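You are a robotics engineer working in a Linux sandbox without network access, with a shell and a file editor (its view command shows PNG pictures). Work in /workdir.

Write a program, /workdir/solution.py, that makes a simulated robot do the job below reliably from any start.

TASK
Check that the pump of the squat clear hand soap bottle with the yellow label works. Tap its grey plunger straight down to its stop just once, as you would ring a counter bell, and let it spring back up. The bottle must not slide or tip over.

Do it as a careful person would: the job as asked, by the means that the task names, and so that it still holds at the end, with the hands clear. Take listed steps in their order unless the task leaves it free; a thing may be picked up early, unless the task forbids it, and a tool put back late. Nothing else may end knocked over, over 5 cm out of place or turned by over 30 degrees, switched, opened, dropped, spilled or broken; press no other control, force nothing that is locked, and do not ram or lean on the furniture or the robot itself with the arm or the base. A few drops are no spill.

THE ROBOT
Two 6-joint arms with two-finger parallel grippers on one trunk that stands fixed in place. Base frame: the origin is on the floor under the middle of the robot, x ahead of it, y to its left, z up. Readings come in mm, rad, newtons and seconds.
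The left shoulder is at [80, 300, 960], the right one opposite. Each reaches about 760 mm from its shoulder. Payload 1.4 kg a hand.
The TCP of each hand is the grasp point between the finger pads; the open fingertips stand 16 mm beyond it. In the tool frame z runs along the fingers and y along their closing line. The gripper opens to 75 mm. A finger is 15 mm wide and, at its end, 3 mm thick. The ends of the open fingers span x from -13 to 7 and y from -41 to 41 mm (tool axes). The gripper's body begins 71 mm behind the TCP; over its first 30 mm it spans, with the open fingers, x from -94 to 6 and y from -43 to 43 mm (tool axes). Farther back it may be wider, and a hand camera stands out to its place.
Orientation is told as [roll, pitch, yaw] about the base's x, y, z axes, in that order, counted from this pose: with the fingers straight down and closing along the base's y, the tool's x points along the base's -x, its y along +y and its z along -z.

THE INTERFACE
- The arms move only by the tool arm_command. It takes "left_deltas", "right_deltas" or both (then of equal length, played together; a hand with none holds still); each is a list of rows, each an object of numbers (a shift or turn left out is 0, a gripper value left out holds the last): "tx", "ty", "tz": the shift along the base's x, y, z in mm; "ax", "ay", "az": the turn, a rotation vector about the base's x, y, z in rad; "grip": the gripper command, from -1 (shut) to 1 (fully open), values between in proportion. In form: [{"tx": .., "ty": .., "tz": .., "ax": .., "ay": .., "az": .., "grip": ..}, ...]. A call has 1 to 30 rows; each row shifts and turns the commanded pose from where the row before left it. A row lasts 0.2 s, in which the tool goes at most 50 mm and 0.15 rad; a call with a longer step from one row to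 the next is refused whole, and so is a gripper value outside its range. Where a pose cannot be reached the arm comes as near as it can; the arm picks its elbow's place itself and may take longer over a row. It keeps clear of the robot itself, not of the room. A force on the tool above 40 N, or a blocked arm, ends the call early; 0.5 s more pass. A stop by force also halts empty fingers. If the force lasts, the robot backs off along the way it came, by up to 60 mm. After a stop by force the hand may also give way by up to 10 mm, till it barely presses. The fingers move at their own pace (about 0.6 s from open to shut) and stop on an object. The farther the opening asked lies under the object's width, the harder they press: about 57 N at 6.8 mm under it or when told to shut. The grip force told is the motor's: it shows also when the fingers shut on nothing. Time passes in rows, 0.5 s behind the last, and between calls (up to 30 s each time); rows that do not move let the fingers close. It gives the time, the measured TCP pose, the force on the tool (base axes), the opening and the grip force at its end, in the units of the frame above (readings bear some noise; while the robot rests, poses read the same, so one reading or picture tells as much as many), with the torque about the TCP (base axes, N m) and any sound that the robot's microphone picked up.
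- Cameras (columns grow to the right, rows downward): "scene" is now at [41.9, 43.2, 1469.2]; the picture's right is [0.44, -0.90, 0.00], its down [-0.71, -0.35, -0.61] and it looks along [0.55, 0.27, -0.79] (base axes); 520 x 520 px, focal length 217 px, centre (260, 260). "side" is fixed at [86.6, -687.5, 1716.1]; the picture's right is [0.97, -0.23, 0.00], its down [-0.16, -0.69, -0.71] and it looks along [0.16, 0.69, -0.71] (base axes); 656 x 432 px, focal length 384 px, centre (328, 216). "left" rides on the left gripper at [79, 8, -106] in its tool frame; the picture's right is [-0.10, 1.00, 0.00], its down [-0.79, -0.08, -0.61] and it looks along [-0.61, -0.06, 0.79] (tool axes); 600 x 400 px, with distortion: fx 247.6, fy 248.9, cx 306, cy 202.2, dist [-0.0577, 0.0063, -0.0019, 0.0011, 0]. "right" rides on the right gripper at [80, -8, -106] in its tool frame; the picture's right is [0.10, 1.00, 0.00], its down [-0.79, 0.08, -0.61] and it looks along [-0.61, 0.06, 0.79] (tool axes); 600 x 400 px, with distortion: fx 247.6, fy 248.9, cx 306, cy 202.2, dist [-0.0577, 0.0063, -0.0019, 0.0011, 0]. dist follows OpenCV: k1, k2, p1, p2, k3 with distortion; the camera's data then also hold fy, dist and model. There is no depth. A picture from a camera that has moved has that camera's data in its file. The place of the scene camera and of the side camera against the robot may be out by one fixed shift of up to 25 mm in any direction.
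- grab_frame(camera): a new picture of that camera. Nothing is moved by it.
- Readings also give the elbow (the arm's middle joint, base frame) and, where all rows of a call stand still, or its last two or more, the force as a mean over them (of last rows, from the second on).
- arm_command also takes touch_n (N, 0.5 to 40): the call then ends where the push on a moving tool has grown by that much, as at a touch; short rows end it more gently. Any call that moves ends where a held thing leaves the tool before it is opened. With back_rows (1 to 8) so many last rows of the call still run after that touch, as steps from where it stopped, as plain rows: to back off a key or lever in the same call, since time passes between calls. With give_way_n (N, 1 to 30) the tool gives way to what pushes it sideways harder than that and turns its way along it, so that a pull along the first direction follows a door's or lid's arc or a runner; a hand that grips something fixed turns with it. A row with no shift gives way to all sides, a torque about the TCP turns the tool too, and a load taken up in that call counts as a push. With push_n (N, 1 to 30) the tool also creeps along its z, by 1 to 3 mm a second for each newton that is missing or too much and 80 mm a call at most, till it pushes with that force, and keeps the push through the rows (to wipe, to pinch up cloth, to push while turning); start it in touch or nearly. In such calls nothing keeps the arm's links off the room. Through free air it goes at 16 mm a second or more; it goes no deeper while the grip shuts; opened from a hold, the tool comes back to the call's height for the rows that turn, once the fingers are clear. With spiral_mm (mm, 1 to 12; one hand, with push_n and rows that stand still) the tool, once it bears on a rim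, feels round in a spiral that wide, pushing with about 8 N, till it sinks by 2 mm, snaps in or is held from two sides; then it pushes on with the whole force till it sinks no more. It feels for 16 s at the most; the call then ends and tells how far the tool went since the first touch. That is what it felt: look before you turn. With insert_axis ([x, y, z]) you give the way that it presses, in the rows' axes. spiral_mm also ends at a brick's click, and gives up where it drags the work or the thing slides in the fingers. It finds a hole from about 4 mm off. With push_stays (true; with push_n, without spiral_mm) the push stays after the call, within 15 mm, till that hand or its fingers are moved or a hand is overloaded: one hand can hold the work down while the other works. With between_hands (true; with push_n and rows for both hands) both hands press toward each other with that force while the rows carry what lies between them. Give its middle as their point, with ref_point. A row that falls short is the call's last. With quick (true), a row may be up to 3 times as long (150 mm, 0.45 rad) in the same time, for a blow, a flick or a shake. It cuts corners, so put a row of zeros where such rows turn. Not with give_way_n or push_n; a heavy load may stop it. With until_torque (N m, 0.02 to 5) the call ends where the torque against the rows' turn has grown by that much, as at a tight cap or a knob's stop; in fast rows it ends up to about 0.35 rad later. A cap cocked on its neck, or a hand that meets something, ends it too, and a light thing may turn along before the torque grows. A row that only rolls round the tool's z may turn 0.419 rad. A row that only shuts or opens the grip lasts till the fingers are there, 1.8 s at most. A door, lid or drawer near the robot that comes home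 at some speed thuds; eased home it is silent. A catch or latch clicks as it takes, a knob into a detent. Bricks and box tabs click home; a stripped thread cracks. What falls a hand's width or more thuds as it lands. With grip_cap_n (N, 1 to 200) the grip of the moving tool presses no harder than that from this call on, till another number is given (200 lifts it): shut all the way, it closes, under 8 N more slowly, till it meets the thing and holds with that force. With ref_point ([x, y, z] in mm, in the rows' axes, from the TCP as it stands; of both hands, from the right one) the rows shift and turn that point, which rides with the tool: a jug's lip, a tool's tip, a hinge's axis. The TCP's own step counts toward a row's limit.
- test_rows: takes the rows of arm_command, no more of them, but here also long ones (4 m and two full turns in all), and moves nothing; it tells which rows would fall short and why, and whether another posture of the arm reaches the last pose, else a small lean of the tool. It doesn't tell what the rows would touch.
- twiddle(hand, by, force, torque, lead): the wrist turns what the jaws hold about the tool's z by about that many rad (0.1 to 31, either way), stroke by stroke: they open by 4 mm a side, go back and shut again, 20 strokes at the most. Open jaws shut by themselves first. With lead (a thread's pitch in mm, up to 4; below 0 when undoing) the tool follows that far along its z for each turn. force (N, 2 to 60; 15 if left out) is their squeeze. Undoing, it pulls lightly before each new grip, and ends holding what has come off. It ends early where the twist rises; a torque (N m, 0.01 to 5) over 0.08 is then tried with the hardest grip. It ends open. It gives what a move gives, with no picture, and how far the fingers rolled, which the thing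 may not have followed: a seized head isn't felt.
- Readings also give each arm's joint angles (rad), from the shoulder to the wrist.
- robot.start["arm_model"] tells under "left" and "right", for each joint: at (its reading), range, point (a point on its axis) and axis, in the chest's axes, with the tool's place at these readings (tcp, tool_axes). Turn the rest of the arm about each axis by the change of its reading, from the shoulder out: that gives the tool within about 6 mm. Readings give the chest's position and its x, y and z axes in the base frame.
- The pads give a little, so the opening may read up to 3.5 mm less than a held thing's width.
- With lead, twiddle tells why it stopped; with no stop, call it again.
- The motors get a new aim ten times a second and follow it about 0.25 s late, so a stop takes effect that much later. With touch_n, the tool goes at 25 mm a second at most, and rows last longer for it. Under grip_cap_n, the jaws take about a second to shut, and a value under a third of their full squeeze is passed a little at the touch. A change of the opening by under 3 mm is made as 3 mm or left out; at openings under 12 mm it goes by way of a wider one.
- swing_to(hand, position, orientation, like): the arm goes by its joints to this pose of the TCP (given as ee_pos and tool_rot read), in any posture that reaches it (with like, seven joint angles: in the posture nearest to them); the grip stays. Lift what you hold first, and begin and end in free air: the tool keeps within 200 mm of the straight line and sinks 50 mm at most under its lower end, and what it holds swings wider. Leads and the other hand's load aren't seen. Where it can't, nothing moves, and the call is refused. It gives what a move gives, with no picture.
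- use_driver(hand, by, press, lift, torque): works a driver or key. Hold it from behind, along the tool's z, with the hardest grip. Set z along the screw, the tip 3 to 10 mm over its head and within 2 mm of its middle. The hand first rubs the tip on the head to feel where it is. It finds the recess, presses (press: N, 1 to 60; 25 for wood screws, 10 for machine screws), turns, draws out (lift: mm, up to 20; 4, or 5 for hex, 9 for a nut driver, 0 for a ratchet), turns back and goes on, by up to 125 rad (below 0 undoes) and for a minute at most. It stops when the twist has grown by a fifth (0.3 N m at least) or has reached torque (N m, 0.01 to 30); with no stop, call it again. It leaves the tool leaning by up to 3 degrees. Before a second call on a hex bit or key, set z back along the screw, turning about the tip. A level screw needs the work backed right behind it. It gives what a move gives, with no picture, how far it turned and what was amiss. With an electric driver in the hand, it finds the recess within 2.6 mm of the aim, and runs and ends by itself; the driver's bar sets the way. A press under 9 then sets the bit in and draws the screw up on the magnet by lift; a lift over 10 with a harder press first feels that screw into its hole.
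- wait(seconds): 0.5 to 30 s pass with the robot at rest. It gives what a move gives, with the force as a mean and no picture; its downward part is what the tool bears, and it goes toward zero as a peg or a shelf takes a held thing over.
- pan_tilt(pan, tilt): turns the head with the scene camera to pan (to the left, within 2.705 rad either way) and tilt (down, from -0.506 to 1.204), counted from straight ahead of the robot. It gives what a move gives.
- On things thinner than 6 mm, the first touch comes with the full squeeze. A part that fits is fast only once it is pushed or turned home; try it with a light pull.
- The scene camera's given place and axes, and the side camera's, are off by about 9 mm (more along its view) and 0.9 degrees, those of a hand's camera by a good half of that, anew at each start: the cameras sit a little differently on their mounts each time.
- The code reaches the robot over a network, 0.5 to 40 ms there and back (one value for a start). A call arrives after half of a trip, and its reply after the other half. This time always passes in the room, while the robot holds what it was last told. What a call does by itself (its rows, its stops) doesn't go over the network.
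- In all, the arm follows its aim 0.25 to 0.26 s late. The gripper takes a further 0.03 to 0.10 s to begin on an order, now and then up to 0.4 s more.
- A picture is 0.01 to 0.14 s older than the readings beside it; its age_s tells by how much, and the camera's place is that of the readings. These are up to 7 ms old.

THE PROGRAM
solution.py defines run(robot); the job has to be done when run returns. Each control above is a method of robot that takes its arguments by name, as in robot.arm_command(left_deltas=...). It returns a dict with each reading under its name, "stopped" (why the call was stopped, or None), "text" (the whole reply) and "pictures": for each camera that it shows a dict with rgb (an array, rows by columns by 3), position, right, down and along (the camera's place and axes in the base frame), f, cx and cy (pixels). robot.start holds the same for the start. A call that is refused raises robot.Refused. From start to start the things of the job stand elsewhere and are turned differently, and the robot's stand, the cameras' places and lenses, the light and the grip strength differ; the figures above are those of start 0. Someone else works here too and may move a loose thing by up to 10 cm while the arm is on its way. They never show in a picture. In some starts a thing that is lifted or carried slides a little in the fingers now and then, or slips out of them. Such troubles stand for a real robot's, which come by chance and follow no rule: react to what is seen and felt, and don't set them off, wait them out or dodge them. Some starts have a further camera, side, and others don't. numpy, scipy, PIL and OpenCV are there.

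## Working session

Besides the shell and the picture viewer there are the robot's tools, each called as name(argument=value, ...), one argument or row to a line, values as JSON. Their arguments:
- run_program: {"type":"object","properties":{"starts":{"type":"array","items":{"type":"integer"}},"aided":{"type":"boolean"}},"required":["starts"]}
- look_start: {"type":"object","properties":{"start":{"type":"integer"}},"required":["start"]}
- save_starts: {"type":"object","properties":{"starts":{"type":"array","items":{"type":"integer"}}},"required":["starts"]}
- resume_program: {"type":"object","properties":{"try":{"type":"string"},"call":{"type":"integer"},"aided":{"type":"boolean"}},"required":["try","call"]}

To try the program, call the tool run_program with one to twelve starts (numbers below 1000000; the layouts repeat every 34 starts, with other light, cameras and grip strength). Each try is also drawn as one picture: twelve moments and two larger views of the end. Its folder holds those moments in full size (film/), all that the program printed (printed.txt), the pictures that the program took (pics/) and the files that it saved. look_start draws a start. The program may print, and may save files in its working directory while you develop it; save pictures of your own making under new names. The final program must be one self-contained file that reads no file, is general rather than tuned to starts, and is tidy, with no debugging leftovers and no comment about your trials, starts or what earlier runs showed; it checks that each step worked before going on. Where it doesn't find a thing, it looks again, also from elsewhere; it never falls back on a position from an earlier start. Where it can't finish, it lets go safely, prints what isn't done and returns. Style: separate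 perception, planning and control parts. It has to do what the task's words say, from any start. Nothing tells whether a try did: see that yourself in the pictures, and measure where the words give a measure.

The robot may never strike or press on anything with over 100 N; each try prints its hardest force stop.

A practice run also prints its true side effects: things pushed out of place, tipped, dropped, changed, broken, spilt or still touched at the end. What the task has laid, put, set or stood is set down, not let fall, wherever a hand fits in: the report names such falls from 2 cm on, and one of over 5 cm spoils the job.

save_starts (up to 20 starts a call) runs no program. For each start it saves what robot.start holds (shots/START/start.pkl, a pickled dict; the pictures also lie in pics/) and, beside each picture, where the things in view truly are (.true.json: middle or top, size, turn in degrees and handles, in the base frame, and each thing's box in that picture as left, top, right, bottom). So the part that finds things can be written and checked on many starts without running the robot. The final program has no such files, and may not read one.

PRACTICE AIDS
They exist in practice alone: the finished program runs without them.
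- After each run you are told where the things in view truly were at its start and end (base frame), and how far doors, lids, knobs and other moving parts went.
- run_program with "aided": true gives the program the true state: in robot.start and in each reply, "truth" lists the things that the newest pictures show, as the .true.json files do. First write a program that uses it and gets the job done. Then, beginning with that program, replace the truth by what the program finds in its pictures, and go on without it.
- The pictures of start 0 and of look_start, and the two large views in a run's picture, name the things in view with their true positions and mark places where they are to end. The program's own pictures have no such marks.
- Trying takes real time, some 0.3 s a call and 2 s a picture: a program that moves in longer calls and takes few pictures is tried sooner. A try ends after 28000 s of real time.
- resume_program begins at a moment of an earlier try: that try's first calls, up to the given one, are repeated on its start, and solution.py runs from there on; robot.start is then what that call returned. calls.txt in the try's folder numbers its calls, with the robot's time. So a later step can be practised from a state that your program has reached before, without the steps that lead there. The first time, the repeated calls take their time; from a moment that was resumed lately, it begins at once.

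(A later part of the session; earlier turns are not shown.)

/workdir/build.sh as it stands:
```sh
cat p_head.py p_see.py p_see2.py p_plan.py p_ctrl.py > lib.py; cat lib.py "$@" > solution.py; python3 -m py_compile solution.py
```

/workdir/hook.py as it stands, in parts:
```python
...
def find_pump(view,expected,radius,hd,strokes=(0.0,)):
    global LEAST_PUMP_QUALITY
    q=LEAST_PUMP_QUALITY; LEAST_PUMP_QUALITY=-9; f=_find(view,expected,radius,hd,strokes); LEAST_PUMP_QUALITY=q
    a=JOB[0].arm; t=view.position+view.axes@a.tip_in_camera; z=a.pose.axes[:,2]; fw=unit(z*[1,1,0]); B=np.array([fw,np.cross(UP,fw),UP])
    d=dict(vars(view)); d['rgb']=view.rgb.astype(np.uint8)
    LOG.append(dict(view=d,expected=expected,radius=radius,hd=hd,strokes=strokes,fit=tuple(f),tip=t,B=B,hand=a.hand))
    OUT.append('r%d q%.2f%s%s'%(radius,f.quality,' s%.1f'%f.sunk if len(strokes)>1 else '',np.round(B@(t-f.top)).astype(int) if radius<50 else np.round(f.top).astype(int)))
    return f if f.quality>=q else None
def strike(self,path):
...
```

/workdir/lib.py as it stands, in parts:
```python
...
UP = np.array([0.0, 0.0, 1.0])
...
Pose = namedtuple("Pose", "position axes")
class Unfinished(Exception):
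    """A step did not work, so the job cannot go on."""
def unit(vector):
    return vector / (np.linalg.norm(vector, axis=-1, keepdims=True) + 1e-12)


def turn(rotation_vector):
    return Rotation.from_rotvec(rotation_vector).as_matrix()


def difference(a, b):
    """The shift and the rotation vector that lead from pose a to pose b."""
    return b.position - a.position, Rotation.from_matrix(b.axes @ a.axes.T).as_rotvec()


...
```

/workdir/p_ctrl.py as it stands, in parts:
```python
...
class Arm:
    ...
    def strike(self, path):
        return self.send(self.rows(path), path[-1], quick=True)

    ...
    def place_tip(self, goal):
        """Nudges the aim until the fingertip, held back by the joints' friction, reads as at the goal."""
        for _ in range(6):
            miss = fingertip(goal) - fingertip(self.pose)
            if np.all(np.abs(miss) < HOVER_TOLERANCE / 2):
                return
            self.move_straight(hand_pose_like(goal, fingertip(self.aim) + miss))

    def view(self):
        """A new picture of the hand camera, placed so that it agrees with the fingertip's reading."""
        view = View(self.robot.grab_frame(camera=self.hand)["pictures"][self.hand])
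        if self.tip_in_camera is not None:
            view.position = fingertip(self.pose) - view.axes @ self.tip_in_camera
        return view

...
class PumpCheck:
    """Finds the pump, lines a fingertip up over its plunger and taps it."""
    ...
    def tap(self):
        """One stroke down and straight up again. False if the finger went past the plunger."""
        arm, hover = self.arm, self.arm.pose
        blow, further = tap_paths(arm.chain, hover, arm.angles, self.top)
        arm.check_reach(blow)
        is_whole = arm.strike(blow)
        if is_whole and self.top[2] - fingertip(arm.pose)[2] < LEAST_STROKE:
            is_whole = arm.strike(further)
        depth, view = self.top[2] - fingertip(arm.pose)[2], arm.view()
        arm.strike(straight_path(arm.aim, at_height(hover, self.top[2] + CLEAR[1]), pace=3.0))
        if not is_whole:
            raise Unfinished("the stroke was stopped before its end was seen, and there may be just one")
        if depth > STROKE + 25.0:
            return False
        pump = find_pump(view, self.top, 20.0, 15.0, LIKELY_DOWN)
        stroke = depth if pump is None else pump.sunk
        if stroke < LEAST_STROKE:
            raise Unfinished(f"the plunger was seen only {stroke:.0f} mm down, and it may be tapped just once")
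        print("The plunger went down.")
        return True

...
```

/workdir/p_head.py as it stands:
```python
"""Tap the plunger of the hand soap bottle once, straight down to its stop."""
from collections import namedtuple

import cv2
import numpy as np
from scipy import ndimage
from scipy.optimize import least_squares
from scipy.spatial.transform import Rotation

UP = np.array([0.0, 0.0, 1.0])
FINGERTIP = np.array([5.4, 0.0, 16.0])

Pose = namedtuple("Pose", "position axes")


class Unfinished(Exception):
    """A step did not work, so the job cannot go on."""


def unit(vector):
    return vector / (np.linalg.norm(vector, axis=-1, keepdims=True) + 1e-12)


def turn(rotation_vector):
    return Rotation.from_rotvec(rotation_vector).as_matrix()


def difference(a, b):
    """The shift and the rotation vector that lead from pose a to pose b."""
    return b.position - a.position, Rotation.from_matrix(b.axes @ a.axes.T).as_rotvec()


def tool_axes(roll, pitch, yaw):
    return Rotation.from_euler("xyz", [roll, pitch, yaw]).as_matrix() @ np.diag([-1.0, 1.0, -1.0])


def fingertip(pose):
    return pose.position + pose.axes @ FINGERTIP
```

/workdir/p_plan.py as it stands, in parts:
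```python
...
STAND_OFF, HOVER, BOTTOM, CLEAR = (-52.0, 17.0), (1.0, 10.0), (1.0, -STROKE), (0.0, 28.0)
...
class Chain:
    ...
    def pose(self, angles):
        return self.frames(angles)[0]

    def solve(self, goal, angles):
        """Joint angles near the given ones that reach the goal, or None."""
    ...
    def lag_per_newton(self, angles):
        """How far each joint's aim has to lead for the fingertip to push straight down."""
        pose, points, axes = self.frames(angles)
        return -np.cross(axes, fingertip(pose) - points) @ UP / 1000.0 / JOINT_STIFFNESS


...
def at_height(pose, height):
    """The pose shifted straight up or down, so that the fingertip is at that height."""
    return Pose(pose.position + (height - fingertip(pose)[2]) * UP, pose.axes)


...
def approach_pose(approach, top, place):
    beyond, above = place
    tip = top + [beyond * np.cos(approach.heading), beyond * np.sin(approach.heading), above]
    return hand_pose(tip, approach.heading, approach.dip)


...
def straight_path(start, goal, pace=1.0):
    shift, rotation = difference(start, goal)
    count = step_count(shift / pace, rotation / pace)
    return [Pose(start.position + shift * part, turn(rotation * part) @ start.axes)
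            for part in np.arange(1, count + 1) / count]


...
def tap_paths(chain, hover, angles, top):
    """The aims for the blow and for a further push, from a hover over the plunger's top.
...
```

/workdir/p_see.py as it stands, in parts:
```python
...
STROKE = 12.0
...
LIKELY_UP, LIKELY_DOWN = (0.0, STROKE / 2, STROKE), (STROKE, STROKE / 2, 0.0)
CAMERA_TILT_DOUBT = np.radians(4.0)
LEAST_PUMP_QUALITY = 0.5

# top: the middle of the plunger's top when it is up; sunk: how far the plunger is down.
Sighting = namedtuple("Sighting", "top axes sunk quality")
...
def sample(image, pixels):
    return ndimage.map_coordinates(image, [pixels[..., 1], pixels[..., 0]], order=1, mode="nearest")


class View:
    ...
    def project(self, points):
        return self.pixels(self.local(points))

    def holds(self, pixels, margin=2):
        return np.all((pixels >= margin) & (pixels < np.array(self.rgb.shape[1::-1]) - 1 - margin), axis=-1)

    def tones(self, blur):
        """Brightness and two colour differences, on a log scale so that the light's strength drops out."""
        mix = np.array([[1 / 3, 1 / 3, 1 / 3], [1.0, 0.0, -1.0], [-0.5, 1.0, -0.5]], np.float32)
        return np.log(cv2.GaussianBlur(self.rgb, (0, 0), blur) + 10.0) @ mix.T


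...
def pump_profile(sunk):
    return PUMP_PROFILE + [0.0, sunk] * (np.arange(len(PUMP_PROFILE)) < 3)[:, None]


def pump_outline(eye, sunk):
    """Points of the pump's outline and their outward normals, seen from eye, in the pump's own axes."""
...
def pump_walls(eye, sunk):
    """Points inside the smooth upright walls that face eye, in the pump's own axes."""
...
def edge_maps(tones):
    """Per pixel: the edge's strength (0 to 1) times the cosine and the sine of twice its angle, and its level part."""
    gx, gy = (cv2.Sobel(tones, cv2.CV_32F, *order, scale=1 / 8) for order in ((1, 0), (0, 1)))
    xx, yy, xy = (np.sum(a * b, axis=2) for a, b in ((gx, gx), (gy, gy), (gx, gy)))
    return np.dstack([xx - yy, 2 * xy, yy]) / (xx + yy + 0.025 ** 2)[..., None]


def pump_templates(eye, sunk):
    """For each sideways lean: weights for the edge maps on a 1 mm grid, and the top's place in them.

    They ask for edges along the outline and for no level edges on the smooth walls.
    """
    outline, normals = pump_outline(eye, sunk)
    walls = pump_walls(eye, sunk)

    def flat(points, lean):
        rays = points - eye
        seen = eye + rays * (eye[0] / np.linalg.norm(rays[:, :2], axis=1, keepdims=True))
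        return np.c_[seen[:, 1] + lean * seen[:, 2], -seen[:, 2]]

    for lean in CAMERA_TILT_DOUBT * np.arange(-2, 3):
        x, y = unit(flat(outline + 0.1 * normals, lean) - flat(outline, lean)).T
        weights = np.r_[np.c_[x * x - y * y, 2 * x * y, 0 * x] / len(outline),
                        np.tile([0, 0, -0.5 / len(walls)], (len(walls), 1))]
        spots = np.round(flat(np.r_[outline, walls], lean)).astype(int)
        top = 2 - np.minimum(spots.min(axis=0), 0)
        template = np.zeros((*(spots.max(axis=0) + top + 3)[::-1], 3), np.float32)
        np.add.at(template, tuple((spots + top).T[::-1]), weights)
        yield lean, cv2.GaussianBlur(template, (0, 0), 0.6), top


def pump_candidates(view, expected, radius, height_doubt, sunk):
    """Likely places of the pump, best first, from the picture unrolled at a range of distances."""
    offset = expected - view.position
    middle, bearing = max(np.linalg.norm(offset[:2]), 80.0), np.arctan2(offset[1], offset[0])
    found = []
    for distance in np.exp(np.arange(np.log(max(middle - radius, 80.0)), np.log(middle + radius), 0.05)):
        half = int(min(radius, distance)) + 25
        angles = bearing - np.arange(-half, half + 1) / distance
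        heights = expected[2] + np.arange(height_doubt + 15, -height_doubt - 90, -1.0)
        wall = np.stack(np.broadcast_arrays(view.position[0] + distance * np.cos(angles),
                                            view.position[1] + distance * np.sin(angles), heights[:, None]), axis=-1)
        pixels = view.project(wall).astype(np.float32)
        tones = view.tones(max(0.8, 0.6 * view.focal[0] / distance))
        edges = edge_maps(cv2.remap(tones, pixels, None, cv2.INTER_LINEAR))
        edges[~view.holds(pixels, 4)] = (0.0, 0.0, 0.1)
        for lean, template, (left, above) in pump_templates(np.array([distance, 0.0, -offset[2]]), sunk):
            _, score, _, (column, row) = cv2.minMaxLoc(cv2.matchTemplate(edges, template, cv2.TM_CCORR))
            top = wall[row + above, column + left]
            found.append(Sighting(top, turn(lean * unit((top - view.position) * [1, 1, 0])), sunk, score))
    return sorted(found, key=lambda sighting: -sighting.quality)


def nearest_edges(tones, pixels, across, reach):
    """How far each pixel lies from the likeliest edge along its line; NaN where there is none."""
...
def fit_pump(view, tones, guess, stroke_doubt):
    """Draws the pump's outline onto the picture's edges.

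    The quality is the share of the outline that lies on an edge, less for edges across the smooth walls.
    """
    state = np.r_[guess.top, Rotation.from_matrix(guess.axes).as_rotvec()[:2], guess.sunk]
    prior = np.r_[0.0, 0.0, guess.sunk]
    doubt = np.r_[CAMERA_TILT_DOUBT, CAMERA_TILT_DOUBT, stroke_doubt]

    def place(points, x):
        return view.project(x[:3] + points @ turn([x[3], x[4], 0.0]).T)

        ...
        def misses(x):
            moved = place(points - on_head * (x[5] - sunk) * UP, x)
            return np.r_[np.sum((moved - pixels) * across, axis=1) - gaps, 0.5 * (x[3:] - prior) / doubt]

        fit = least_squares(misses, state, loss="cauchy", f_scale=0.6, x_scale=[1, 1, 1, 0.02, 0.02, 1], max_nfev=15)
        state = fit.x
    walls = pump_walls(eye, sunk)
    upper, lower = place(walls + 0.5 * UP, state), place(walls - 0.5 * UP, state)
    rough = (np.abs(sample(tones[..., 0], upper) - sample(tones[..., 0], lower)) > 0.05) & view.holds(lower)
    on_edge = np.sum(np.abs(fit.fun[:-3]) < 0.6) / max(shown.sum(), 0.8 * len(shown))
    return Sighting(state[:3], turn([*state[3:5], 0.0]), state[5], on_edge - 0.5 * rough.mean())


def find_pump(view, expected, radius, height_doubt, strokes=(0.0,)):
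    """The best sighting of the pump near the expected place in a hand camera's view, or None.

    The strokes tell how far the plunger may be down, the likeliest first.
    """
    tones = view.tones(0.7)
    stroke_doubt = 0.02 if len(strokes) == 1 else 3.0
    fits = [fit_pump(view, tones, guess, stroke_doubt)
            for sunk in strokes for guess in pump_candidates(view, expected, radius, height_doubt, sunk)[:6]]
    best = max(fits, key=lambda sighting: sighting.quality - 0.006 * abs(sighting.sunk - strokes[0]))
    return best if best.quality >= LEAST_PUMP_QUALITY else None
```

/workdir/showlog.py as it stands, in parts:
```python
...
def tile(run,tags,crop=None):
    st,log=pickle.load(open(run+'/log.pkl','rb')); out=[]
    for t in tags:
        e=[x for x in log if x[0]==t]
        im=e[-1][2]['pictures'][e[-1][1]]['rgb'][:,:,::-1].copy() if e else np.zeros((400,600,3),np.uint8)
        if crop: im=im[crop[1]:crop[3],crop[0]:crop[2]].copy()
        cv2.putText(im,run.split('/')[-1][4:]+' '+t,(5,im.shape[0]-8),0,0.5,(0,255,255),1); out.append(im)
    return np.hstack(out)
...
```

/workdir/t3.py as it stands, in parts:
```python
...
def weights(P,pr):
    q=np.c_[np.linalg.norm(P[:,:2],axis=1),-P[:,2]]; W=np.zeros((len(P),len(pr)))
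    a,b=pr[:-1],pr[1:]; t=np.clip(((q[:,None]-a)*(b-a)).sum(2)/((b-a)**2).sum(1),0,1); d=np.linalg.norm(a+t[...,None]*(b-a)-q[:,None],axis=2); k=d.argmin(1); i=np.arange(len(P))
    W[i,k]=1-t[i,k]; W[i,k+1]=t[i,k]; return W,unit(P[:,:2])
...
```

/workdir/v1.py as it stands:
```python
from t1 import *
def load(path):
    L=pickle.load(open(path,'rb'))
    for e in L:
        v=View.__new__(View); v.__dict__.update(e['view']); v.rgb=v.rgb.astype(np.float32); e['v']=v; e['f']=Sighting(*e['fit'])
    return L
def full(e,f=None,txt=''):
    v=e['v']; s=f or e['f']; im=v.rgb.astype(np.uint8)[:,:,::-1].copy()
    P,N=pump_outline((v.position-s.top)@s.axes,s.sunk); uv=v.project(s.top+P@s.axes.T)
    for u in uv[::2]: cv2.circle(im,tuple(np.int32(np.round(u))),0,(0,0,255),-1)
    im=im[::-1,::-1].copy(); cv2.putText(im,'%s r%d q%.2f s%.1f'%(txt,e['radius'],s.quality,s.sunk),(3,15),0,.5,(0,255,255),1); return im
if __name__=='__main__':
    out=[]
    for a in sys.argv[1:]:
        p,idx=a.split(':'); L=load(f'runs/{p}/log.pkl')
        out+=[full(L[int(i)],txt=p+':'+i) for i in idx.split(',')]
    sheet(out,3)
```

View /workdir/view/a.png

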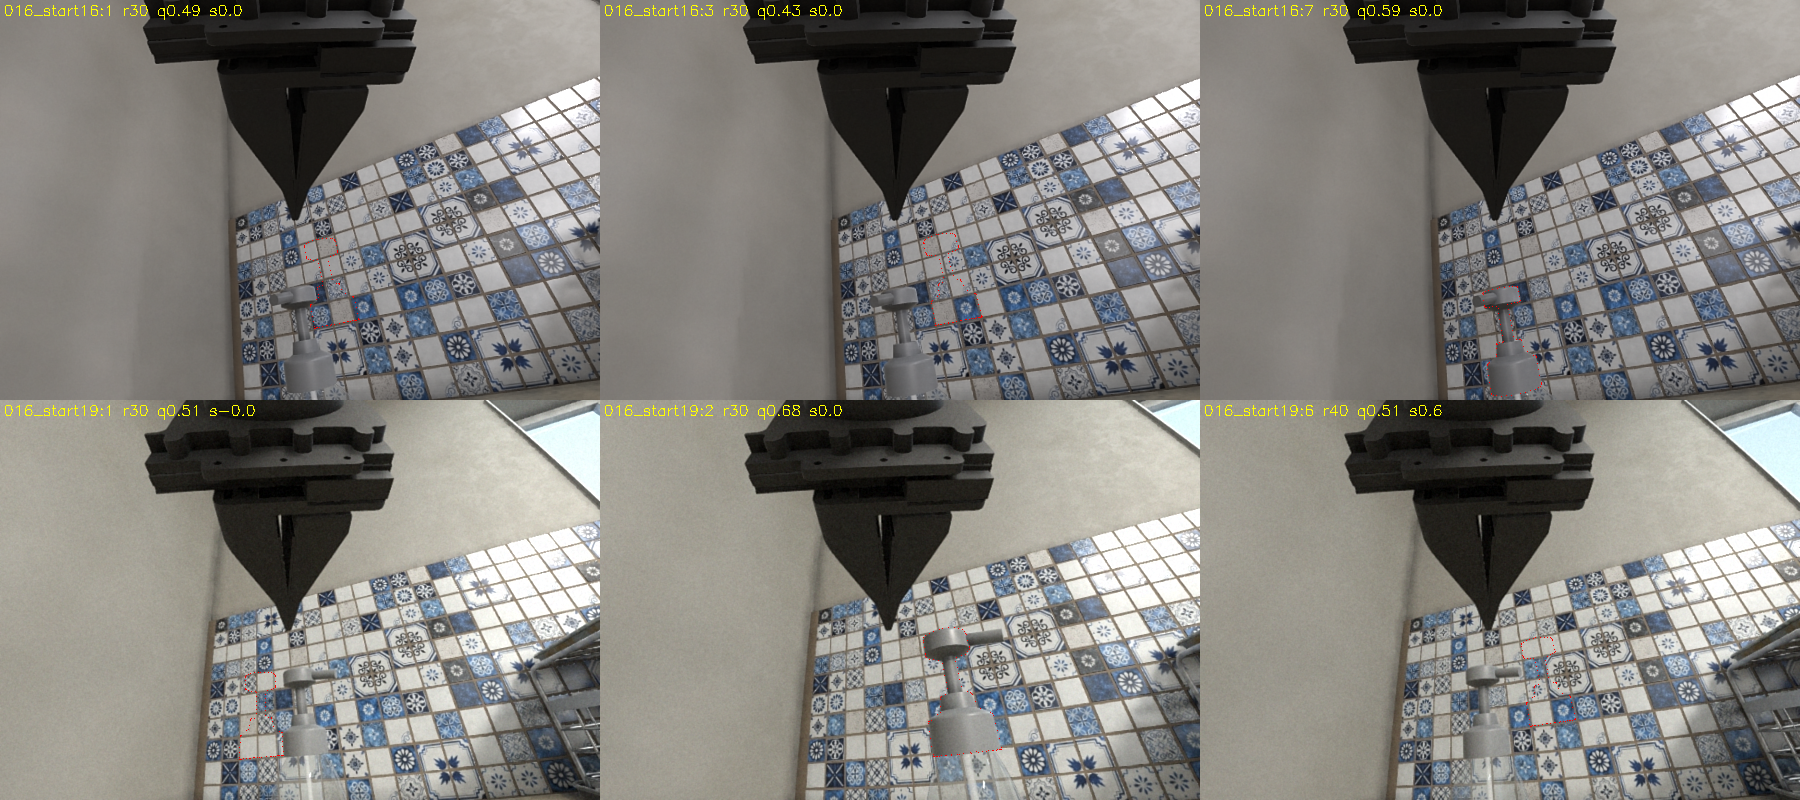

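```bash
cd /workdir && cat > d1.py <<'EOF'
from v1 import *
import glob,os
from multiprocessing import Pool
cv2.setNumThreads(1)
def work(path):
    L=load(path); res=[]
    for i,e in enumerate(L):
        v=e['v']; tones=v.tones(0.7); sd=0.02 if len(e['strokes'])==1 else 3.0
        fits=[e['f']]
        side=unit(np.cross(UP,e['expected']-v.position))
        for sh in (0,-70,70):
            c=pump_candidates(v,e['expected']+sh*side,min(e['radius'],40),25,e['f'].sunk if sh==0 and e['radius']==20 else 0.0)
            keep=[]
            for g in c:
                if all(np.linalg.norm(v.project(g.top)-v.project(k.top))>6 for k in keep): keep.append(g)
                if len(keep)>=4: break
            fits+=[fit_pump(v,tones,g,sd) for g in keep]
        res.append((path,i,[tuple(f) for f in fits if f.quality>0]))
    return res
if __name__=='__main__':
    paths=sorted(glob.glob('runs/01[56]_*/log.pkl'))
    with Pool(2) as p: R=sum(p.map(work,paths,1),[])
    pickle.dump(R,open('ds.pkl','wb')); print(len(R))
EOF
time python3 d1.py
```

```text
135
real	1m59.395s
user	3m47.741s
sys	0m2.413s
```

```bash
cd /workdir && cat > d2.py <<'EOF'
from v1 import *
R=pickle.load(open('ds.pkl','rb'))
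BAD={('015_start7',i) for i in(1,3,5,7)}|{('016_start16',i) for i in(1,3,5)}|{('016_start19',1),('016_start19',6)}
def inside(eye,sunk,m=1.5):
    pr=pump_profile(sunk); front=unit(eye*[1,1,0]); P=[]
    for d in np.arange(pr[0,1]+m+.5,pr[-1,1]-m,1.0):
        r=np.interp(d,pr[:,1]+1e-6*np.arange(8),pr[:,0])
        P+=[np.sqrt(r*r-y*y)*front+y*np.cross(UP,front)-d*UP for y in np.arange(m-r,r-m+.01,1.0)]
    return np.array(P)
def feats(v,tones,f):
    eye=(v.position-f.top)@f.axes; place=lambda p:v.project(f.top+p@f.axes.T)
    S=lambda px:np.stack([sample(tones[...,i],px) for i in range(3)],-1)
    P,N=pump_outline(eye,f.sunk); px=place(P); n=unit(place(P+.1*N)-px); t=n[:,::-1]*[1,-1]; ok=v.holds(px,3)
    gn=S(px+n)-S(px-n); gt=S(px+t)-S(px-t); a=(gn**2).sum(1); b=(gt**2).sum(1)
    ori=((a-b)/(a+b+.04**2))[ok].sum()/max(ok.sum(),.8*len(ok))
    gaps=nearest_edges(tones,px,n,2.0); on=((np.abs(gaps)<.6)&ok).sum()/max(ok.sum(),.8*len(ok))
    on2=((np.abs(gaps)<.6)&ok&(a>4*b)).sum()/max(ok.sum(),.8*len(ok))
    W=pump_walls(eye,f.sunk); W=W[v.holds(place(W),3)]; I=inside(eye,f.sunk); I=I[v.holds(place(I),3)]
    if len(W)<10: return None
    gv=np.abs(S(place(W+.5*UP))-S(place(W-.5*UP)))[:,0]; sd=np.cross(UP,unit(eye*[1,1,0])); gh=np.abs(S(place(W+.5*sd))-S(place(W-.5*sd)))[:,0]
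    c=S(place(I)); cw=S(place(W))
    return [f.quality,on,on2,ori,(gv>.05).mean(),gv.mean(),gh.mean(),c[:,1].std(),c[:,2].std(),cw[:,0].std(),cw[:,1].std(),c[:,1].mean(),np.abs(c[:,1]-np.median(c[:,1])).mean()]
names='q on on2 ori rough gv gh c1 c2 bw c1w c1m c1a'.split()
X=[];cache={}
for path,i,fits in R:
    if path not in cache: cache={path:load(path)}
    e=cache[path][i]; v=e['v']; tones=v.tones(.7); name=path.split('/')[1]; bad=(name,i) in BAD
    f0=e['f']; u0=v.project(f0.top-45*UP)
    for k,f in enumerate(fits):
        f=Sighting(*f); d=np.linalg.norm(v.project(f.top-45*UP)-u0); x=feats(v,tones,f)
        if x is None: continue
        lab=(2 if k else 0) if bad else (1 if k==0 else 0 if d>14 else -1)
        X.append((name,i,k,e['radius'],lab,x))
pickle.dump(X,open('feat.pkl','wb'))
np.set_printoptions(precision=3)
for far in(1,0):
  A=np.array([x[5] for x in X if x[4]==1 and (x[3]>50)==far]);B=np.array([x[5] for x in X if x[4]==0 and (x[3]>50)==far]); print('far',far,len(A),len(B))
  for j,n in enumerate(names): print('%6s'%n,np.percentile(A[:,j],[0,5,50,95,100]),np.percentile(B[:,j],[0,1,5,50,95,99,100]))
EOF
python3 d2.py
```

```text
far 1 36 279
     q [0.66  0.689 0.783 0.863 0.929] [0.164 0.182 0.237 0.346 0.444 0.504 0.533]
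    on [0.69  0.711 0.796 0.874 0.93 ] [0.238 0.258 0.284 0.403 0.516 0.567 0.626]
   on2 [0.525 0.543 0.632 0.754 0.767] [0.112 0.136 0.153 0.239 0.318 0.354 0.409]
   ori [0.513 0.539 0.64  0.757 0.778] [0.098 0.107 0.14  0.219 0.312 0.372 0.394]
 rough [0.012 0.014 0.041 0.082 0.095] [0.    0.    0.007 0.075 0.295 0.5   0.566]
    gv [0.008 0.008 0.013 0.017 0.018] [0.006 0.008 0.011 0.019 0.047 0.076 0.128]
    gh [0.027 0.03  0.042 0.049 0.05 ] [0.01  0.01  0.012 0.026 0.066 0.122 0.179]
    c1 [0.016 0.02  0.029 0.033 0.05 ] [0.005 0.021 0.028 0.063 0.183 0.203 0.217]
    c2 [0.004 0.004 0.008 0.011 0.012] [0.002 0.004 0.005 0.012 0.04  0.045 0.057]
    bw [0.116 0.145 0.216 0.243 0.25 ] [0.038 0.04  0.051 0.129 0.298 0.363 0.42 ]
   c1w [0.011 0.017 0.027 0.03  0.057] [0.006 0.021 0.026 0.059 0.177 0.214 0.233]
   c1m [-0.097 -0.081  0.029  0.096  0.107] [-0.425 -0.269 -0.086  0.11   0.242  0.264  0.285]
   c1a [0.011 0.013 0.024 0.028 0.029] [0.004 0.017 0.021 0.045 0.155 0.173 0.182]
far 0 90 816
     q [0.482 0.522 0.663 0.788 0.821] [0.033 0.082 0.115 0.267 0.444 0.512 0.577]
    on [0.504 0.577 0.69  0.808 0.843] [0.123 0.188 0.236 0.416 0.584 0.65  0.706]
   on2 [0.328 0.37  0.503 0.64  0.715] [0.061 0.098 0.129 0.227 0.378 0.436 0.478]
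   ori [0.319 0.364 0.517 0.65  0.703] [-0.156  0.023  0.083  0.235  0.404  0.451  0.473]
 rough [0.008 0.025 0.05  0.098 0.205] [0.    0.    0.072 0.322 0.606 0.722 0.813]
    gv [0.011 0.012 0.016 0.022 0.034] [0.001 0.006 0.017 0.056 0.129 0.165 0.194]
    gh [0.032 0.033 0.043 0.06  0.067] [0.007 0.016 0.04  0.083 0.139 0.177 0.275]
    c1 [0.017 0.019 0.023 0.034 0.036] [0.005 0.013 0.04  0.126 0.227 0.238 0.638]
    c2 [0.004 0.004 0.006 0.009 0.01 ] [0.002 0.003 0.006 0.012 0.018 0.024 0.141]
    bw [0.146 0.158 0.213 0.307 0.353] [0.009 0.047 0.147 0.244 0.343 0.44  0.615]
   c1w [0.013 0.014 0.019 0.028 0.03 ] [0.003 0.01  0.036 0.122 0.262 0.275 0.651]
   c1m [-0.125 -0.1   -0.001  0.086  0.091] [-0.912 -0.214 -0.167 -0.026  0.112  0.174  0.215]
   c1a [0.011 0.012 0.017 0.025 0.027] [0.002 0.007 0.023 0.084 0.144 0.171 0.611]
```

```bash
cd /workdir && cat > d3.py <<'EOF'
import pickle,numpy as np
np.set_printoptions(precision=2,suppress=True,linewidth=200)
X=pickle.load(open('feat.pkl','rb')); names='q on on2 ori rough gv gh c1 c2 bw c1w c1m c1a'.split()
F=np.array([x[5] for x in X]); lab=np.array([x[4] for x in X]); far=np.array([x[3]>50 for x in X]); d=dict(zip(names,F.T)); d['np']=np
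for ex in ['q','ori','ori-3*c1','ori-5*c1','ori-3*c1-.5*rough','ori-3*c1-3*gv','ori-4*c1a-3*gv','on2-3*c1-.5*rough','on-3*c1-.5*rough','on-5*c1-.5*rough','ori-4*np.maximum(c1,.03)+.12-.5*rough','(ori+on)/2-4*np.maximum(c1,.03)+.12-.5*rough','ori-6*np.maximum(c1,.03)+.18-.5*rough']:
    s=eval(ex,d); o=''
    for f in(0,1):
        A=np.sort(s[(lab==1)&(far==f)]);B=np.sort(s[(lab==0)&(far==f)]); o+=' | %s %.2f %s'%(A[:3],np.median(A),B[-3:])
    print('%-48s'%ex,o)
s=eval('ori-4*np.maximum(c1,.03)+.12-.5*rough',d)
for l,rev in((1,1),(0,-1)):
    for i in [i for i in np.argsort(rev*s) if lab[i]==l][:6]: print(l,X[i][:4],'%.2f'%s[i],F[i][[1,3,4,7,9]])
EOF
python3 d3.py
```

```text
q                                                 | [0.48 0.5  0.52] 0.66 [0.55 0.57 0.58] | [0.66 0.67 0.69] 0.78 [0.51 0.51 0.53]
ori                                               | [0.32 0.32 0.33] 0.52 [0.47 0.47 0.47] | [0.51 0.52 0.55] 0.64 [0.38 0.38 0.39]
ori-3*c1                                          | [0.25 0.25 0.26] 0.45 [0.27 0.28 0.29] | [0.37 0.42 0.46] 0.56 [0.22 0.22 0.23]
ori-5*c1                                          | [0.2  0.21 0.21] 0.41 [0.24 0.25 0.28] | [0.26 0.35 0.4 ] 0.50 [0.13 0.14 0.16]
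ori-3*c1-.5*rough                                 | [0.2  0.21 0.22] 0.42 [0.26 0.26 0.29] | [0.33 0.39 0.43] 0.53 [0.19 0.19 0.2 ]
ori-3*c1-3*gv                                     | [0.19 0.19 0.21] 0.40 [0.24 0.25 0.29] | [0.31 0.37 0.41] 0.52 [0.17 0.17 0.18]
ori-4*c1a-3*gv                                    | [0.19 0.21 0.21] 0.40 [0.25 0.26 0.29] | [0.35 0.37 0.41] 0.51 [0.19 0.2  0.2 ]
on2-3*c1-.5*rough                                 | [0.19 0.22 0.24] 0.39 [0.2  0.22 0.25] | [0.34 0.4  0.42] 0.54 [0.19 0.21 0.22]
on-3*c1-.5*rough                                  | [0.4  0.43 0.45] 0.58 [0.31 0.34 0.34] | [0.54 0.58 0.59] 0.70 [0.35 0.35 0.39]
on-5*c1-.5*rough                                  | [0.36 0.38 0.41] 0.53 [0.24 0.26 0.28] | [0.44 0.52 0.53] 0.65 [0.28 0.3  0.33]
ori-4*np.maximum(c1,.03)+.12-.5*rough             | [0.26 0.28 0.29] 0.49 [0.27 0.3  0.31] | [0.4  0.47 0.51] 0.61 [0.27 0.27 0.27]
(ori+on)/2-4*np.maximum(c1,.03)+.12-.5*rough      | [0.38 0.4  0.41] 0.58 [0.3 0.3 0.3] | [0.51 0.6  0.6 ] 0.69 [0.34 0.34 0.36]
ori-6*np.maximum(c1,.03)+.18-.5*rough             | [0.26 0.28 0.29] 0.49 [0.27 0.3  0.31] | [0.36 0.47 0.51] 0.61 [0.25 0.25 0.26]
1 ('015_start7', 9, 0, 30.0) 0.26 [0.6  0.37 0.2  0.02 0.17]
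1 ('016_start10', 3, 0, 30.0) 0.28 [0.56 0.32 0.08 0.02 0.22]
1 ('015_start3', 1, 0, 30.0) 0.29 [0.57 0.32 0.07 0.02 0.19]
1 ('016_start41', 1, 0, 30.0) 0.30 [0.67 0.34 0.08 0.02 0.15]
1 ('016_start15', 5, 0, 40.0) 0.31 [0.67 0.33 0.04 0.03 0.18]
1 ('016_start16', 7, 0, 30.0) 0.32 [0.65 0.36 0.08 0.02 0.16]
0 ('015_start9', 2, 8, 30.0) 0.31 [0.29 0.31 0.   0.01 0.04]
0 ('015_start2', 4, 3, 20.0) 0.30 [0.31 0.3  0.01 0.01 0.05]
0 ('016_start10', 0, 4, 160.0) 0.27 [0.45 0.31 0.02 0.04 0.18]
0 ('015_start5', 2, 7, 30.0) 0.27 [0.26 0.27 0.   0.02 0.09]
0 ('016_start40', 2, 2, 30.0) 0.27 [0.41 0.38 0.18 0.03 0.36]
0 ('016_start12', 4, 8, 20.0) 0.27 [0.27 0.27 0.   0.01 0.01]
```

```bash
cd /workdir && cp p_see.py p_see_old.txt && python3 - <<'EOF'
s=open('p_see.py').read()
s=s.replace('''LEAST_PUMP_QUALITY = 0.5
''','''# What level edges and uneven colour on the pump's smooth grey walls take off a sighting's quality.
ROUGHNESS_COST, COLOUR_COST = 0.5, 4.0
LEAST_PUMP_QUALITY = 0.38
''')
s=s.replace("np.tile([0, 0, -0.5 / len(walls)], (len(walls), 1))]","np.tile([0, 0, -ROUGHNESS_COST / len(walls)], (len(walls), 1))]")
s=s.replace('''def pump_candidates(''','''def spread_map(values, weights):
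    """The standard deviation of the values under the weights, for each place of these."""
    mean, square = (cv2.matchTemplate(values ** power, weights / weights.sum(), cv2.TM_CCORR) for power in (1, 2))
    return np.sqrt(np.maximum(square - mean ** 2, 0.0))


def pump_candidates(''')
s=s.replace('''        edges = edge_maps(cv2.remap(tones, pixels, None, cv2.INTER_LINEAR))
''','''        tones = cv2.remap(tones, pixels, None, cv2.INTER_LINEAR, borderMode=cv2.BORDER_REPLICATE)
        edges = edge_maps(tones)
''')
s=s.replace('''            _, score, _, (column, row) = cv2.minMaxLoc(cv2.matchTemplate(edges, template, cv2.TM_CCORR))
''','''            scores = (cv2.matchTemplate(edges, template, cv2.TM_CCORR)
                      - COLOUR_COST * spread_map(tones[..., 1], template[..., 2]))
            _, score, _, (column, row) = cv2.minMaxLoc(scores)
''')
s=s.replace("less for edges across the smooth walls.","less for walls that are rough or patchy.")
s=s.replace('''    rough = (np.abs(sample(tones[..., 0], upper) - sample(tones[..., 0], lower)) > 0.05) & view.holds(lower)
    on_edge = np.sum(np.abs(fit.fun[:-3]) < 0.6) / max(shown.sum(), 0.8 * len(shown))
    return Sighting(state[:3], turn([*state[3:5], 0.0]), state[5], on_edge - 0.5 * rough.mean())
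''','''    rough = np.abs(sample(tones[..., 0], upper) - sample(tones[..., 0], lower)) > 0.05
    on_edge = np.sum(np.abs(fit.fun[:-3]) < 0.6) / max(shown.sum(), 0.8 * len(shown))
    quality = on_edge - ROUGHNESS_COST * rough.mean() - COLOUR_COST * sample(tones[..., 1], lower).std()
    return Sighting(state[:3], turn([*state[3:5], 0.0]), state[5], quality)
''')
open('p_see.py','w').write(s)
EOF
sh build.sh hook.py
cat > d4.py <<'EOF'
from v1 import *
import glob
from multiprocessing import Pool
cv2.setNumThreads(1); lib.LEAST_PUMP_QUALITY=-9
def work(path):
    L=load(path); res=[]
    for i,e in enumerate(L):
        v=e['v']; t0=time.time(); st=e['strokes'] if e['radius']!=20 else LIKELY_DOWN
        f=find_pump(v,e['expected'],e['radius'],e['hd'],st); dt=time.time()-t0
        side=unit(np.cross(UP,f.top-v.position)); neg=[]
        if NEG:
          for sh in(-1,1):
            r=min(e['radius'],60); g=find_pump(v,f.top+sh*(r+45)*side,r,e['hd'])
            if np.linalg.norm(v.project(g.top-45*UP)-v.project(f.top-45*UP))>14: neg.append(g.quality)
        res.append((path.split('/')[1],i,e['radius'],tuple(f),e['B']@(f.top-e['f'].top),neg,dt))
    return res
NEG=len(sys.argv)>2
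if __name__=='__main__':
    with Pool(2) as p: R=sum(p.map(work,sorted(glob.glob('runs/%s_*/log.pkl'%sys.argv[1])),1),[])
    pickle.dump(R,open('res.pkl','wb')); np.set_printoptions(precision=2)
    for r in(160,60,40,30,20):
        q=np.sort([x[3][3] for x in R if x[2]==r]); n=np.sort(sum([x[5] for x in R if x[2]==r],[]))
        if len(q): print(r,len(q),q[:5],'med %.2f'%np.median(q),'neg',n[-4:],'t%.1f'%np.mean([x[6] for x in R if x[2]==r]),'sunk',np.percentile([x[3][2] for x in R if x[2]==r],[0,10,50,90,100]))
    for x in R:
        if np.linalg.norm(x[4])>3 or x[3][3]<.45: print(x[:3],'q%.2f'%x[3][3],np.round(x[4]))
EOF
time python3 d4.py '01[56]' neg
```

```text
160 28 [0.55 0.55 0.6  0.61 0.61] med 0.69 neg [0.39 0.39 0.4  0.42] t3.0 sunk [-0. -0.  0.  0.  0.]
60 8 [0.57 0.61 0.64 0.7  0.7 ] med 0.70 neg [0.35 0.35 0.39 0.39] t2.9 sunk [-0.84 -0.53  0.05  0.45  0.81]
40 12 [0.48 0.53 0.55 0.55 0.57] med 0.58 neg [0.27 0.29 0.31 0.34] t2.4 sunk [0.14 0.19 0.53 0.8  1.27]
30 67 [0.42 0.43 0.44 0.45 0.45] med 0.58 neg [0.29 0.29 0.3  0.3 ] t0.8 sunk [-0.   -0.    0.    0.01  1.37]
20 20 [0.52 0.53 0.53 0.54 0.55] med 0.61 neg [0.23 0.24 0.25 0.3 ] t2.0 sunk [10.28 11.21 12.12 12.61 12.99]
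('015_start6', 1, 30.0) q0.42 [0. 0. 0.]
('015_start6', 6, 60.0) q0.57 [-5.  0. -1.]
('015_start7', 1, 30.0) q0.54 [  5.  36. -41.]
('015_start7', 3, 30.0) q0.44 [-27. -18. -25.]
('015_start7', 5, 30.0) q0.48 [-32. -17. -24.]
('015_start7', 7, 30.0) q0.43 [-20. -18. -26.]
('015_start7', 9, 30.0) q0.52 [-6.  0. -1.]
('016_start10', 3, 30.0) q0.45 [ 1. -0.  0.]
('016_start13', 1, 30.0) q0.45 [ 5. -0. -1.]
('016_start16', 1, 30.0) q0.54 [ -2.  21. -32.]
('016_start16', 3, 30.0) q0.53 [  1.  35. -33.]
('016_start16', 5, 30.0) q0.56 [  1.  33. -33.]
('016_start19', 1, 30.0) q0.63 [ -8. -31.  -2.]
('016_start19', 6, 40.0) q0.60 [  7.  43. -15.]
real	3m32.709s
user	6m34.074s
sys	0m12.836s
```

```bash
cd /workdir && python3 - <<'EOF'
s=open('p_see.py').read()
s=s.replace('''LEAST_PUMP_QUALITY = 0.38
''','''# A small outline fits other things more easily, so more is asked from farther off: distances, then qualities.
LEAST_PUMP_QUALITY = ((190.0, 230.0), (0.37, 0.48))
''')
s=s.replace('''    return best if best.quality >= LEAST_PUMP_QUALITY else None
''','''    distance = np.linalg.norm(best.top - view.position)
    return best if best.quality >= np.interp(distance, *LEAST_PUMP_QUALITY) else None
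''')
open('p_see.py','w').write(s)
s=open('p_ctrl.py').read()
s=s.replace('''        if depth > STROKE + 25.0:
            return False
        pump = find_pump(view, self.top, 20.0, 15.0, LIKELY_DOWN)
''','''        pump = find_pump(view, self.top, 20.0, 15.0, LIKELY_DOWN)
        if pump is None and depth > STROKE + 25.0:
            return False
''').replace("False if the finger went past the plunger.","False if the plunger was not there.")
open('p_ctrl.py','w').write(s)
s=open('hook.py').read()
s=s.replace("LEAST_PUMP_QUALITY=-9;","LEAST_PUMP_QUALITY=((0,1),(-9,-9));").replace("return f if f.quality>=q else None","return f if f.quality>=np.interp(np.linalg.norm(f.top-view.position),*q) else None")
open('hook.py','w').write(s)
s=open('d4.py').read().replace("lib.LEAST_PUMP_QUALITY=-9","lib.LEAST_PUMP_QUALITY=((0,1),(-9,-9))"); open('d4.py','w').write(s)
EOF
cat > e10.py <<'EOF'

def thing(r,n): return [t for t in r['truth'] if n in t['name']][0]
def tap(self):
    a=self.arm; c=a.chain; a.view(); out=[]
    goal=approach_pose(self.approach,self.top,HOVER)
    nopeak=abs(self.top[0]-621)<12 and abs(self.top[1]-92)<15
    for i in range(25):
        hover=a.pose; blow,_=tap_paths(c,hover,a.angles,self.top)
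        if nopeak:
            p=blow[-1]; s,r=difference(hover,p); blow=[Pose(hover.position+s*f,turn(r*f)@hover.axes) for f in(.3,.6,.8)]
        ok=a.strike(blow); out.append(thing(a.reading,'pump')['now'])
        a.strike(straight_path(a.aim,at_height(hover,self.top[2]+22),pace=3.0)); a.place_tip(goal)
    print(nopeak,out,np.sum(out))
    raise Unfinished('end')
PumpCheck.tap=tap
EOF
sh build.sh e10.py
```

```text
(no output)
```

run_program(
  starts=[40,4,15],
  aided=true,
)

```text
start 40: the program ran to its end; ended at 149 s after 258 calls; force stops 0; side effects: spilled 28 ml or g; something was spilt; picture: runs/017_start40/film.png
truly, at the start (base frame, mm): grey hand soap pump middle [643.0, 19.0, 1074.0], slid to -0.0 (shut 0.0, open 12.0); hand soap bottle middle [645.0, 20.0, 980.0], turned -76.0 degrees; odds drawer middle [507.0, 174.0, 748.0], slid to 0.0 (shut 0.0, open 400.0); utensil drawer middle [507.0, -373.0, 748.0], slid to 0.0 (shut 0.0, open 400.0)
truly, at the end (base frame, mm): grey hand soap pump middle [642.0, 19.0, 1074.0], slid to -0.0 (shut 0.0, open 12.0); hand soap bottle middle [644.0, 20.0, 980.0], turned -75.0 degrees; utensil drawer middle [507.0, -373.0, 748.0], slid to 0.0 (shut 0.0, open 400.0)
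truly, parts that move: grey hand soap pump slides from 0 (shut) to 12 (open) mm: -0 at the start, -0 to 11.9 on the way, -0 at the end; odds drawer slides from 0 (shut) to 400 (open) mm: 0 at the start, 0 to 0 on the way, 0 at the end; utensil drawer slides from 0 (shut) to 400 (open) mm: 0 at the start, 0 to 0 on the way, 0 at the end
False [10.0, 11.4, 11.4, 11.8, 10.2, 10.0, 10.5, 10.4, 11.7, 9.9, 9.1, 10.7, 11.0, 8.8, 8.5, 10.7, 11.5, 10.1, 11.9, 10.3, 10.9, 11.4, 9.9, 10.9, 10.7] 263.7
Not done: end

start 4: the program ran to its end; ended at 130 s after 220 calls; force stops 0; side effects: spilled 28 ml or g; something was spilt; picture: runs/017_start4/film.png
truly, at the start (base frame, mm): grey hand soap pump middle [513.0, 28.0, 1074.0], slid to -0.0 (shut 0.0, open 12.0); hand soap bottle middle [511.0, 27.0, 980.0], turned 109.0 degrees; utensil drawer middle [607.0, -373.0, 748.0], slid to 0.0 (shut 0.0, open 400.0); odds drawer middle [607.0, 174.0, 748.0], slid to 0.0 (shut 0.0, open 400.0)
truly, at the end (base frame, mm): grey hand soap pump middle [514.0, 28.0, 1074.0], slid to -0.0 (shut 0.0, open 12.0); hand soap bottle middle [512.0, 27.0, 980.0], turned 110.0 degrees; utensil drawer middle [607.0, -373.0, 748.0], slid to 0.0 (shut 0.0, open 400.0)
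truly, parts that move: grey hand soap pump slides from 0 (shut) to 12 (open) mm: -0 at the start, -0 to 12 on the way, -0 at the end; utensil drawer slides from 0 (shut) to 400 (open) mm: 0 at the start, 0 to 0 on the way, 0 at the end; odds drawer slides from 0 (shut) to 400 (open) mm: 0 at the start, 0 to 0 on the way, 0 at the end
False [12.0, 12.0, 12.0, 11.9, 12.0, 12.0, 12.0, 12.0, 12.0, 12.0, 12.0, 12.0, 12.0, 12.0, 12.0, 12.0, 12.0, 12.0, 12.0, 12.0, 12.0, 12.0, 12.0, 12.0, 12.0] 299.9
Not done: end

start 15: the program ran to its end; ended at 143 s after 270 calls; force stops 0; side effects: spilled 28 ml or g; something was spilt; picture: runs/017_start15/film.png
truly, at the start (base frame, mm): grey hand soap pump middle [621.0, 92.0, 1074.0], slid to -0.0 (shut 0.0, open 12.0); hand soap bottle middle [621.0, 90.0, 980.0], turned -171.0 degrees; odds drawer middle [507.0, 174.0, 748.0], slid to 0.0 (shut 0.0, open 400.0); utensil drawer middle [507.0, -373.0, 748.0], slid to 0.0 (shut 0.0, open 400.0)
truly, at the end (base frame, mm): grey hand soap pump middle [621.0, 93.0, 1074.0], slid to -0.0 (shut 0.0, open 12.0); hand soap bottle middle [621.0, 90.0, 980.0], turned -171.0 degrees; utensil drawer middle [507.0, -373.0, 748.0], slid to 0.0 (shut 0.0, open 400.0)
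truly, parts that move: grey hand soap pump slides from 0 (shut) to 12 (open) mm: -0 at the start, -0 to 10.8 on the way, -0 at the end; odds drawer slides from 0 (shut) to 400 (open) mm: 0 at the start, 0 to 0 on the way, 0 at the end; utensil drawer slides from 0 (shut) to 400 (open) mm: 0 at the start, 0 to 0 on the way, 0 at the end
True [9.7, 10.7, 10.0, 9.4, 9.8, 10.8, 10.5, 8.9, 9.4, 8.1, 9.0, 9.4, 10.1, 9.1, 10.1, 8.3, 8.8, 10.4, 8.8, 9.1, 9.0, 10.5, 9.5, 10.0, 8.8] 238.2
Not done: end
```

```bash
cd /workdir && rm -rf /tmp/var && mkdir -p /tmp/var && chmod 777 /tmp/var && cat > e10.py <<'EOF'

import os
def thing(r,n): return [t for t in r['truth'] if n in t['name']][0]
def variant(robot):
    for k in range(99):
        try: os.mkdir('/tmp/var/%d'%k); return k
        except FileExistsError: pass
def tap(self):
    a=self.arm; c=a.chain; a.view(); out=[]
    goal=approach_pose(self.approach,self.top,HOVER)
    Fp,hold,D=V=[(0,0,45),(0,0,65),(0,0,92),(15,0,30),(15,1,30),(11,0,30)][variant(self.robot)%6]
    for i in range(12):
        hover=a.pose; start=c.solve(hover,a.angles); bottom=c.solve(at_height(hover,self.top[2]-12),a.angles)
        lag=c.lag_per_newton(bottom); per=np.linalg.norm(difference(c.pose(bottom),c.pose(bottom+lag))[0])
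        last=bottom+lag*D/per; pk=bottom+lag*Fp
        qs=[start+.4*(pk-start),pk]+[pk]*hold+[last] if Fp else [start+f*(last-start) for f in(.3,.55,.75,.9,1)]
        ok=a.strike([c.pose(q) for q in qs]); out.append(thing(a.reading,'pump')['now'])
        a.strike(straight_path(a.aim,at_height(hover,self.top[2]+22),pace=3.0)); a.place_tip(goal)
    print(V,out,np.sum(out))
    raise Unfinished('end')
PumpCheck.tap=tap
EOF
sh build.sh e10.py
```

```text
(no output)
```

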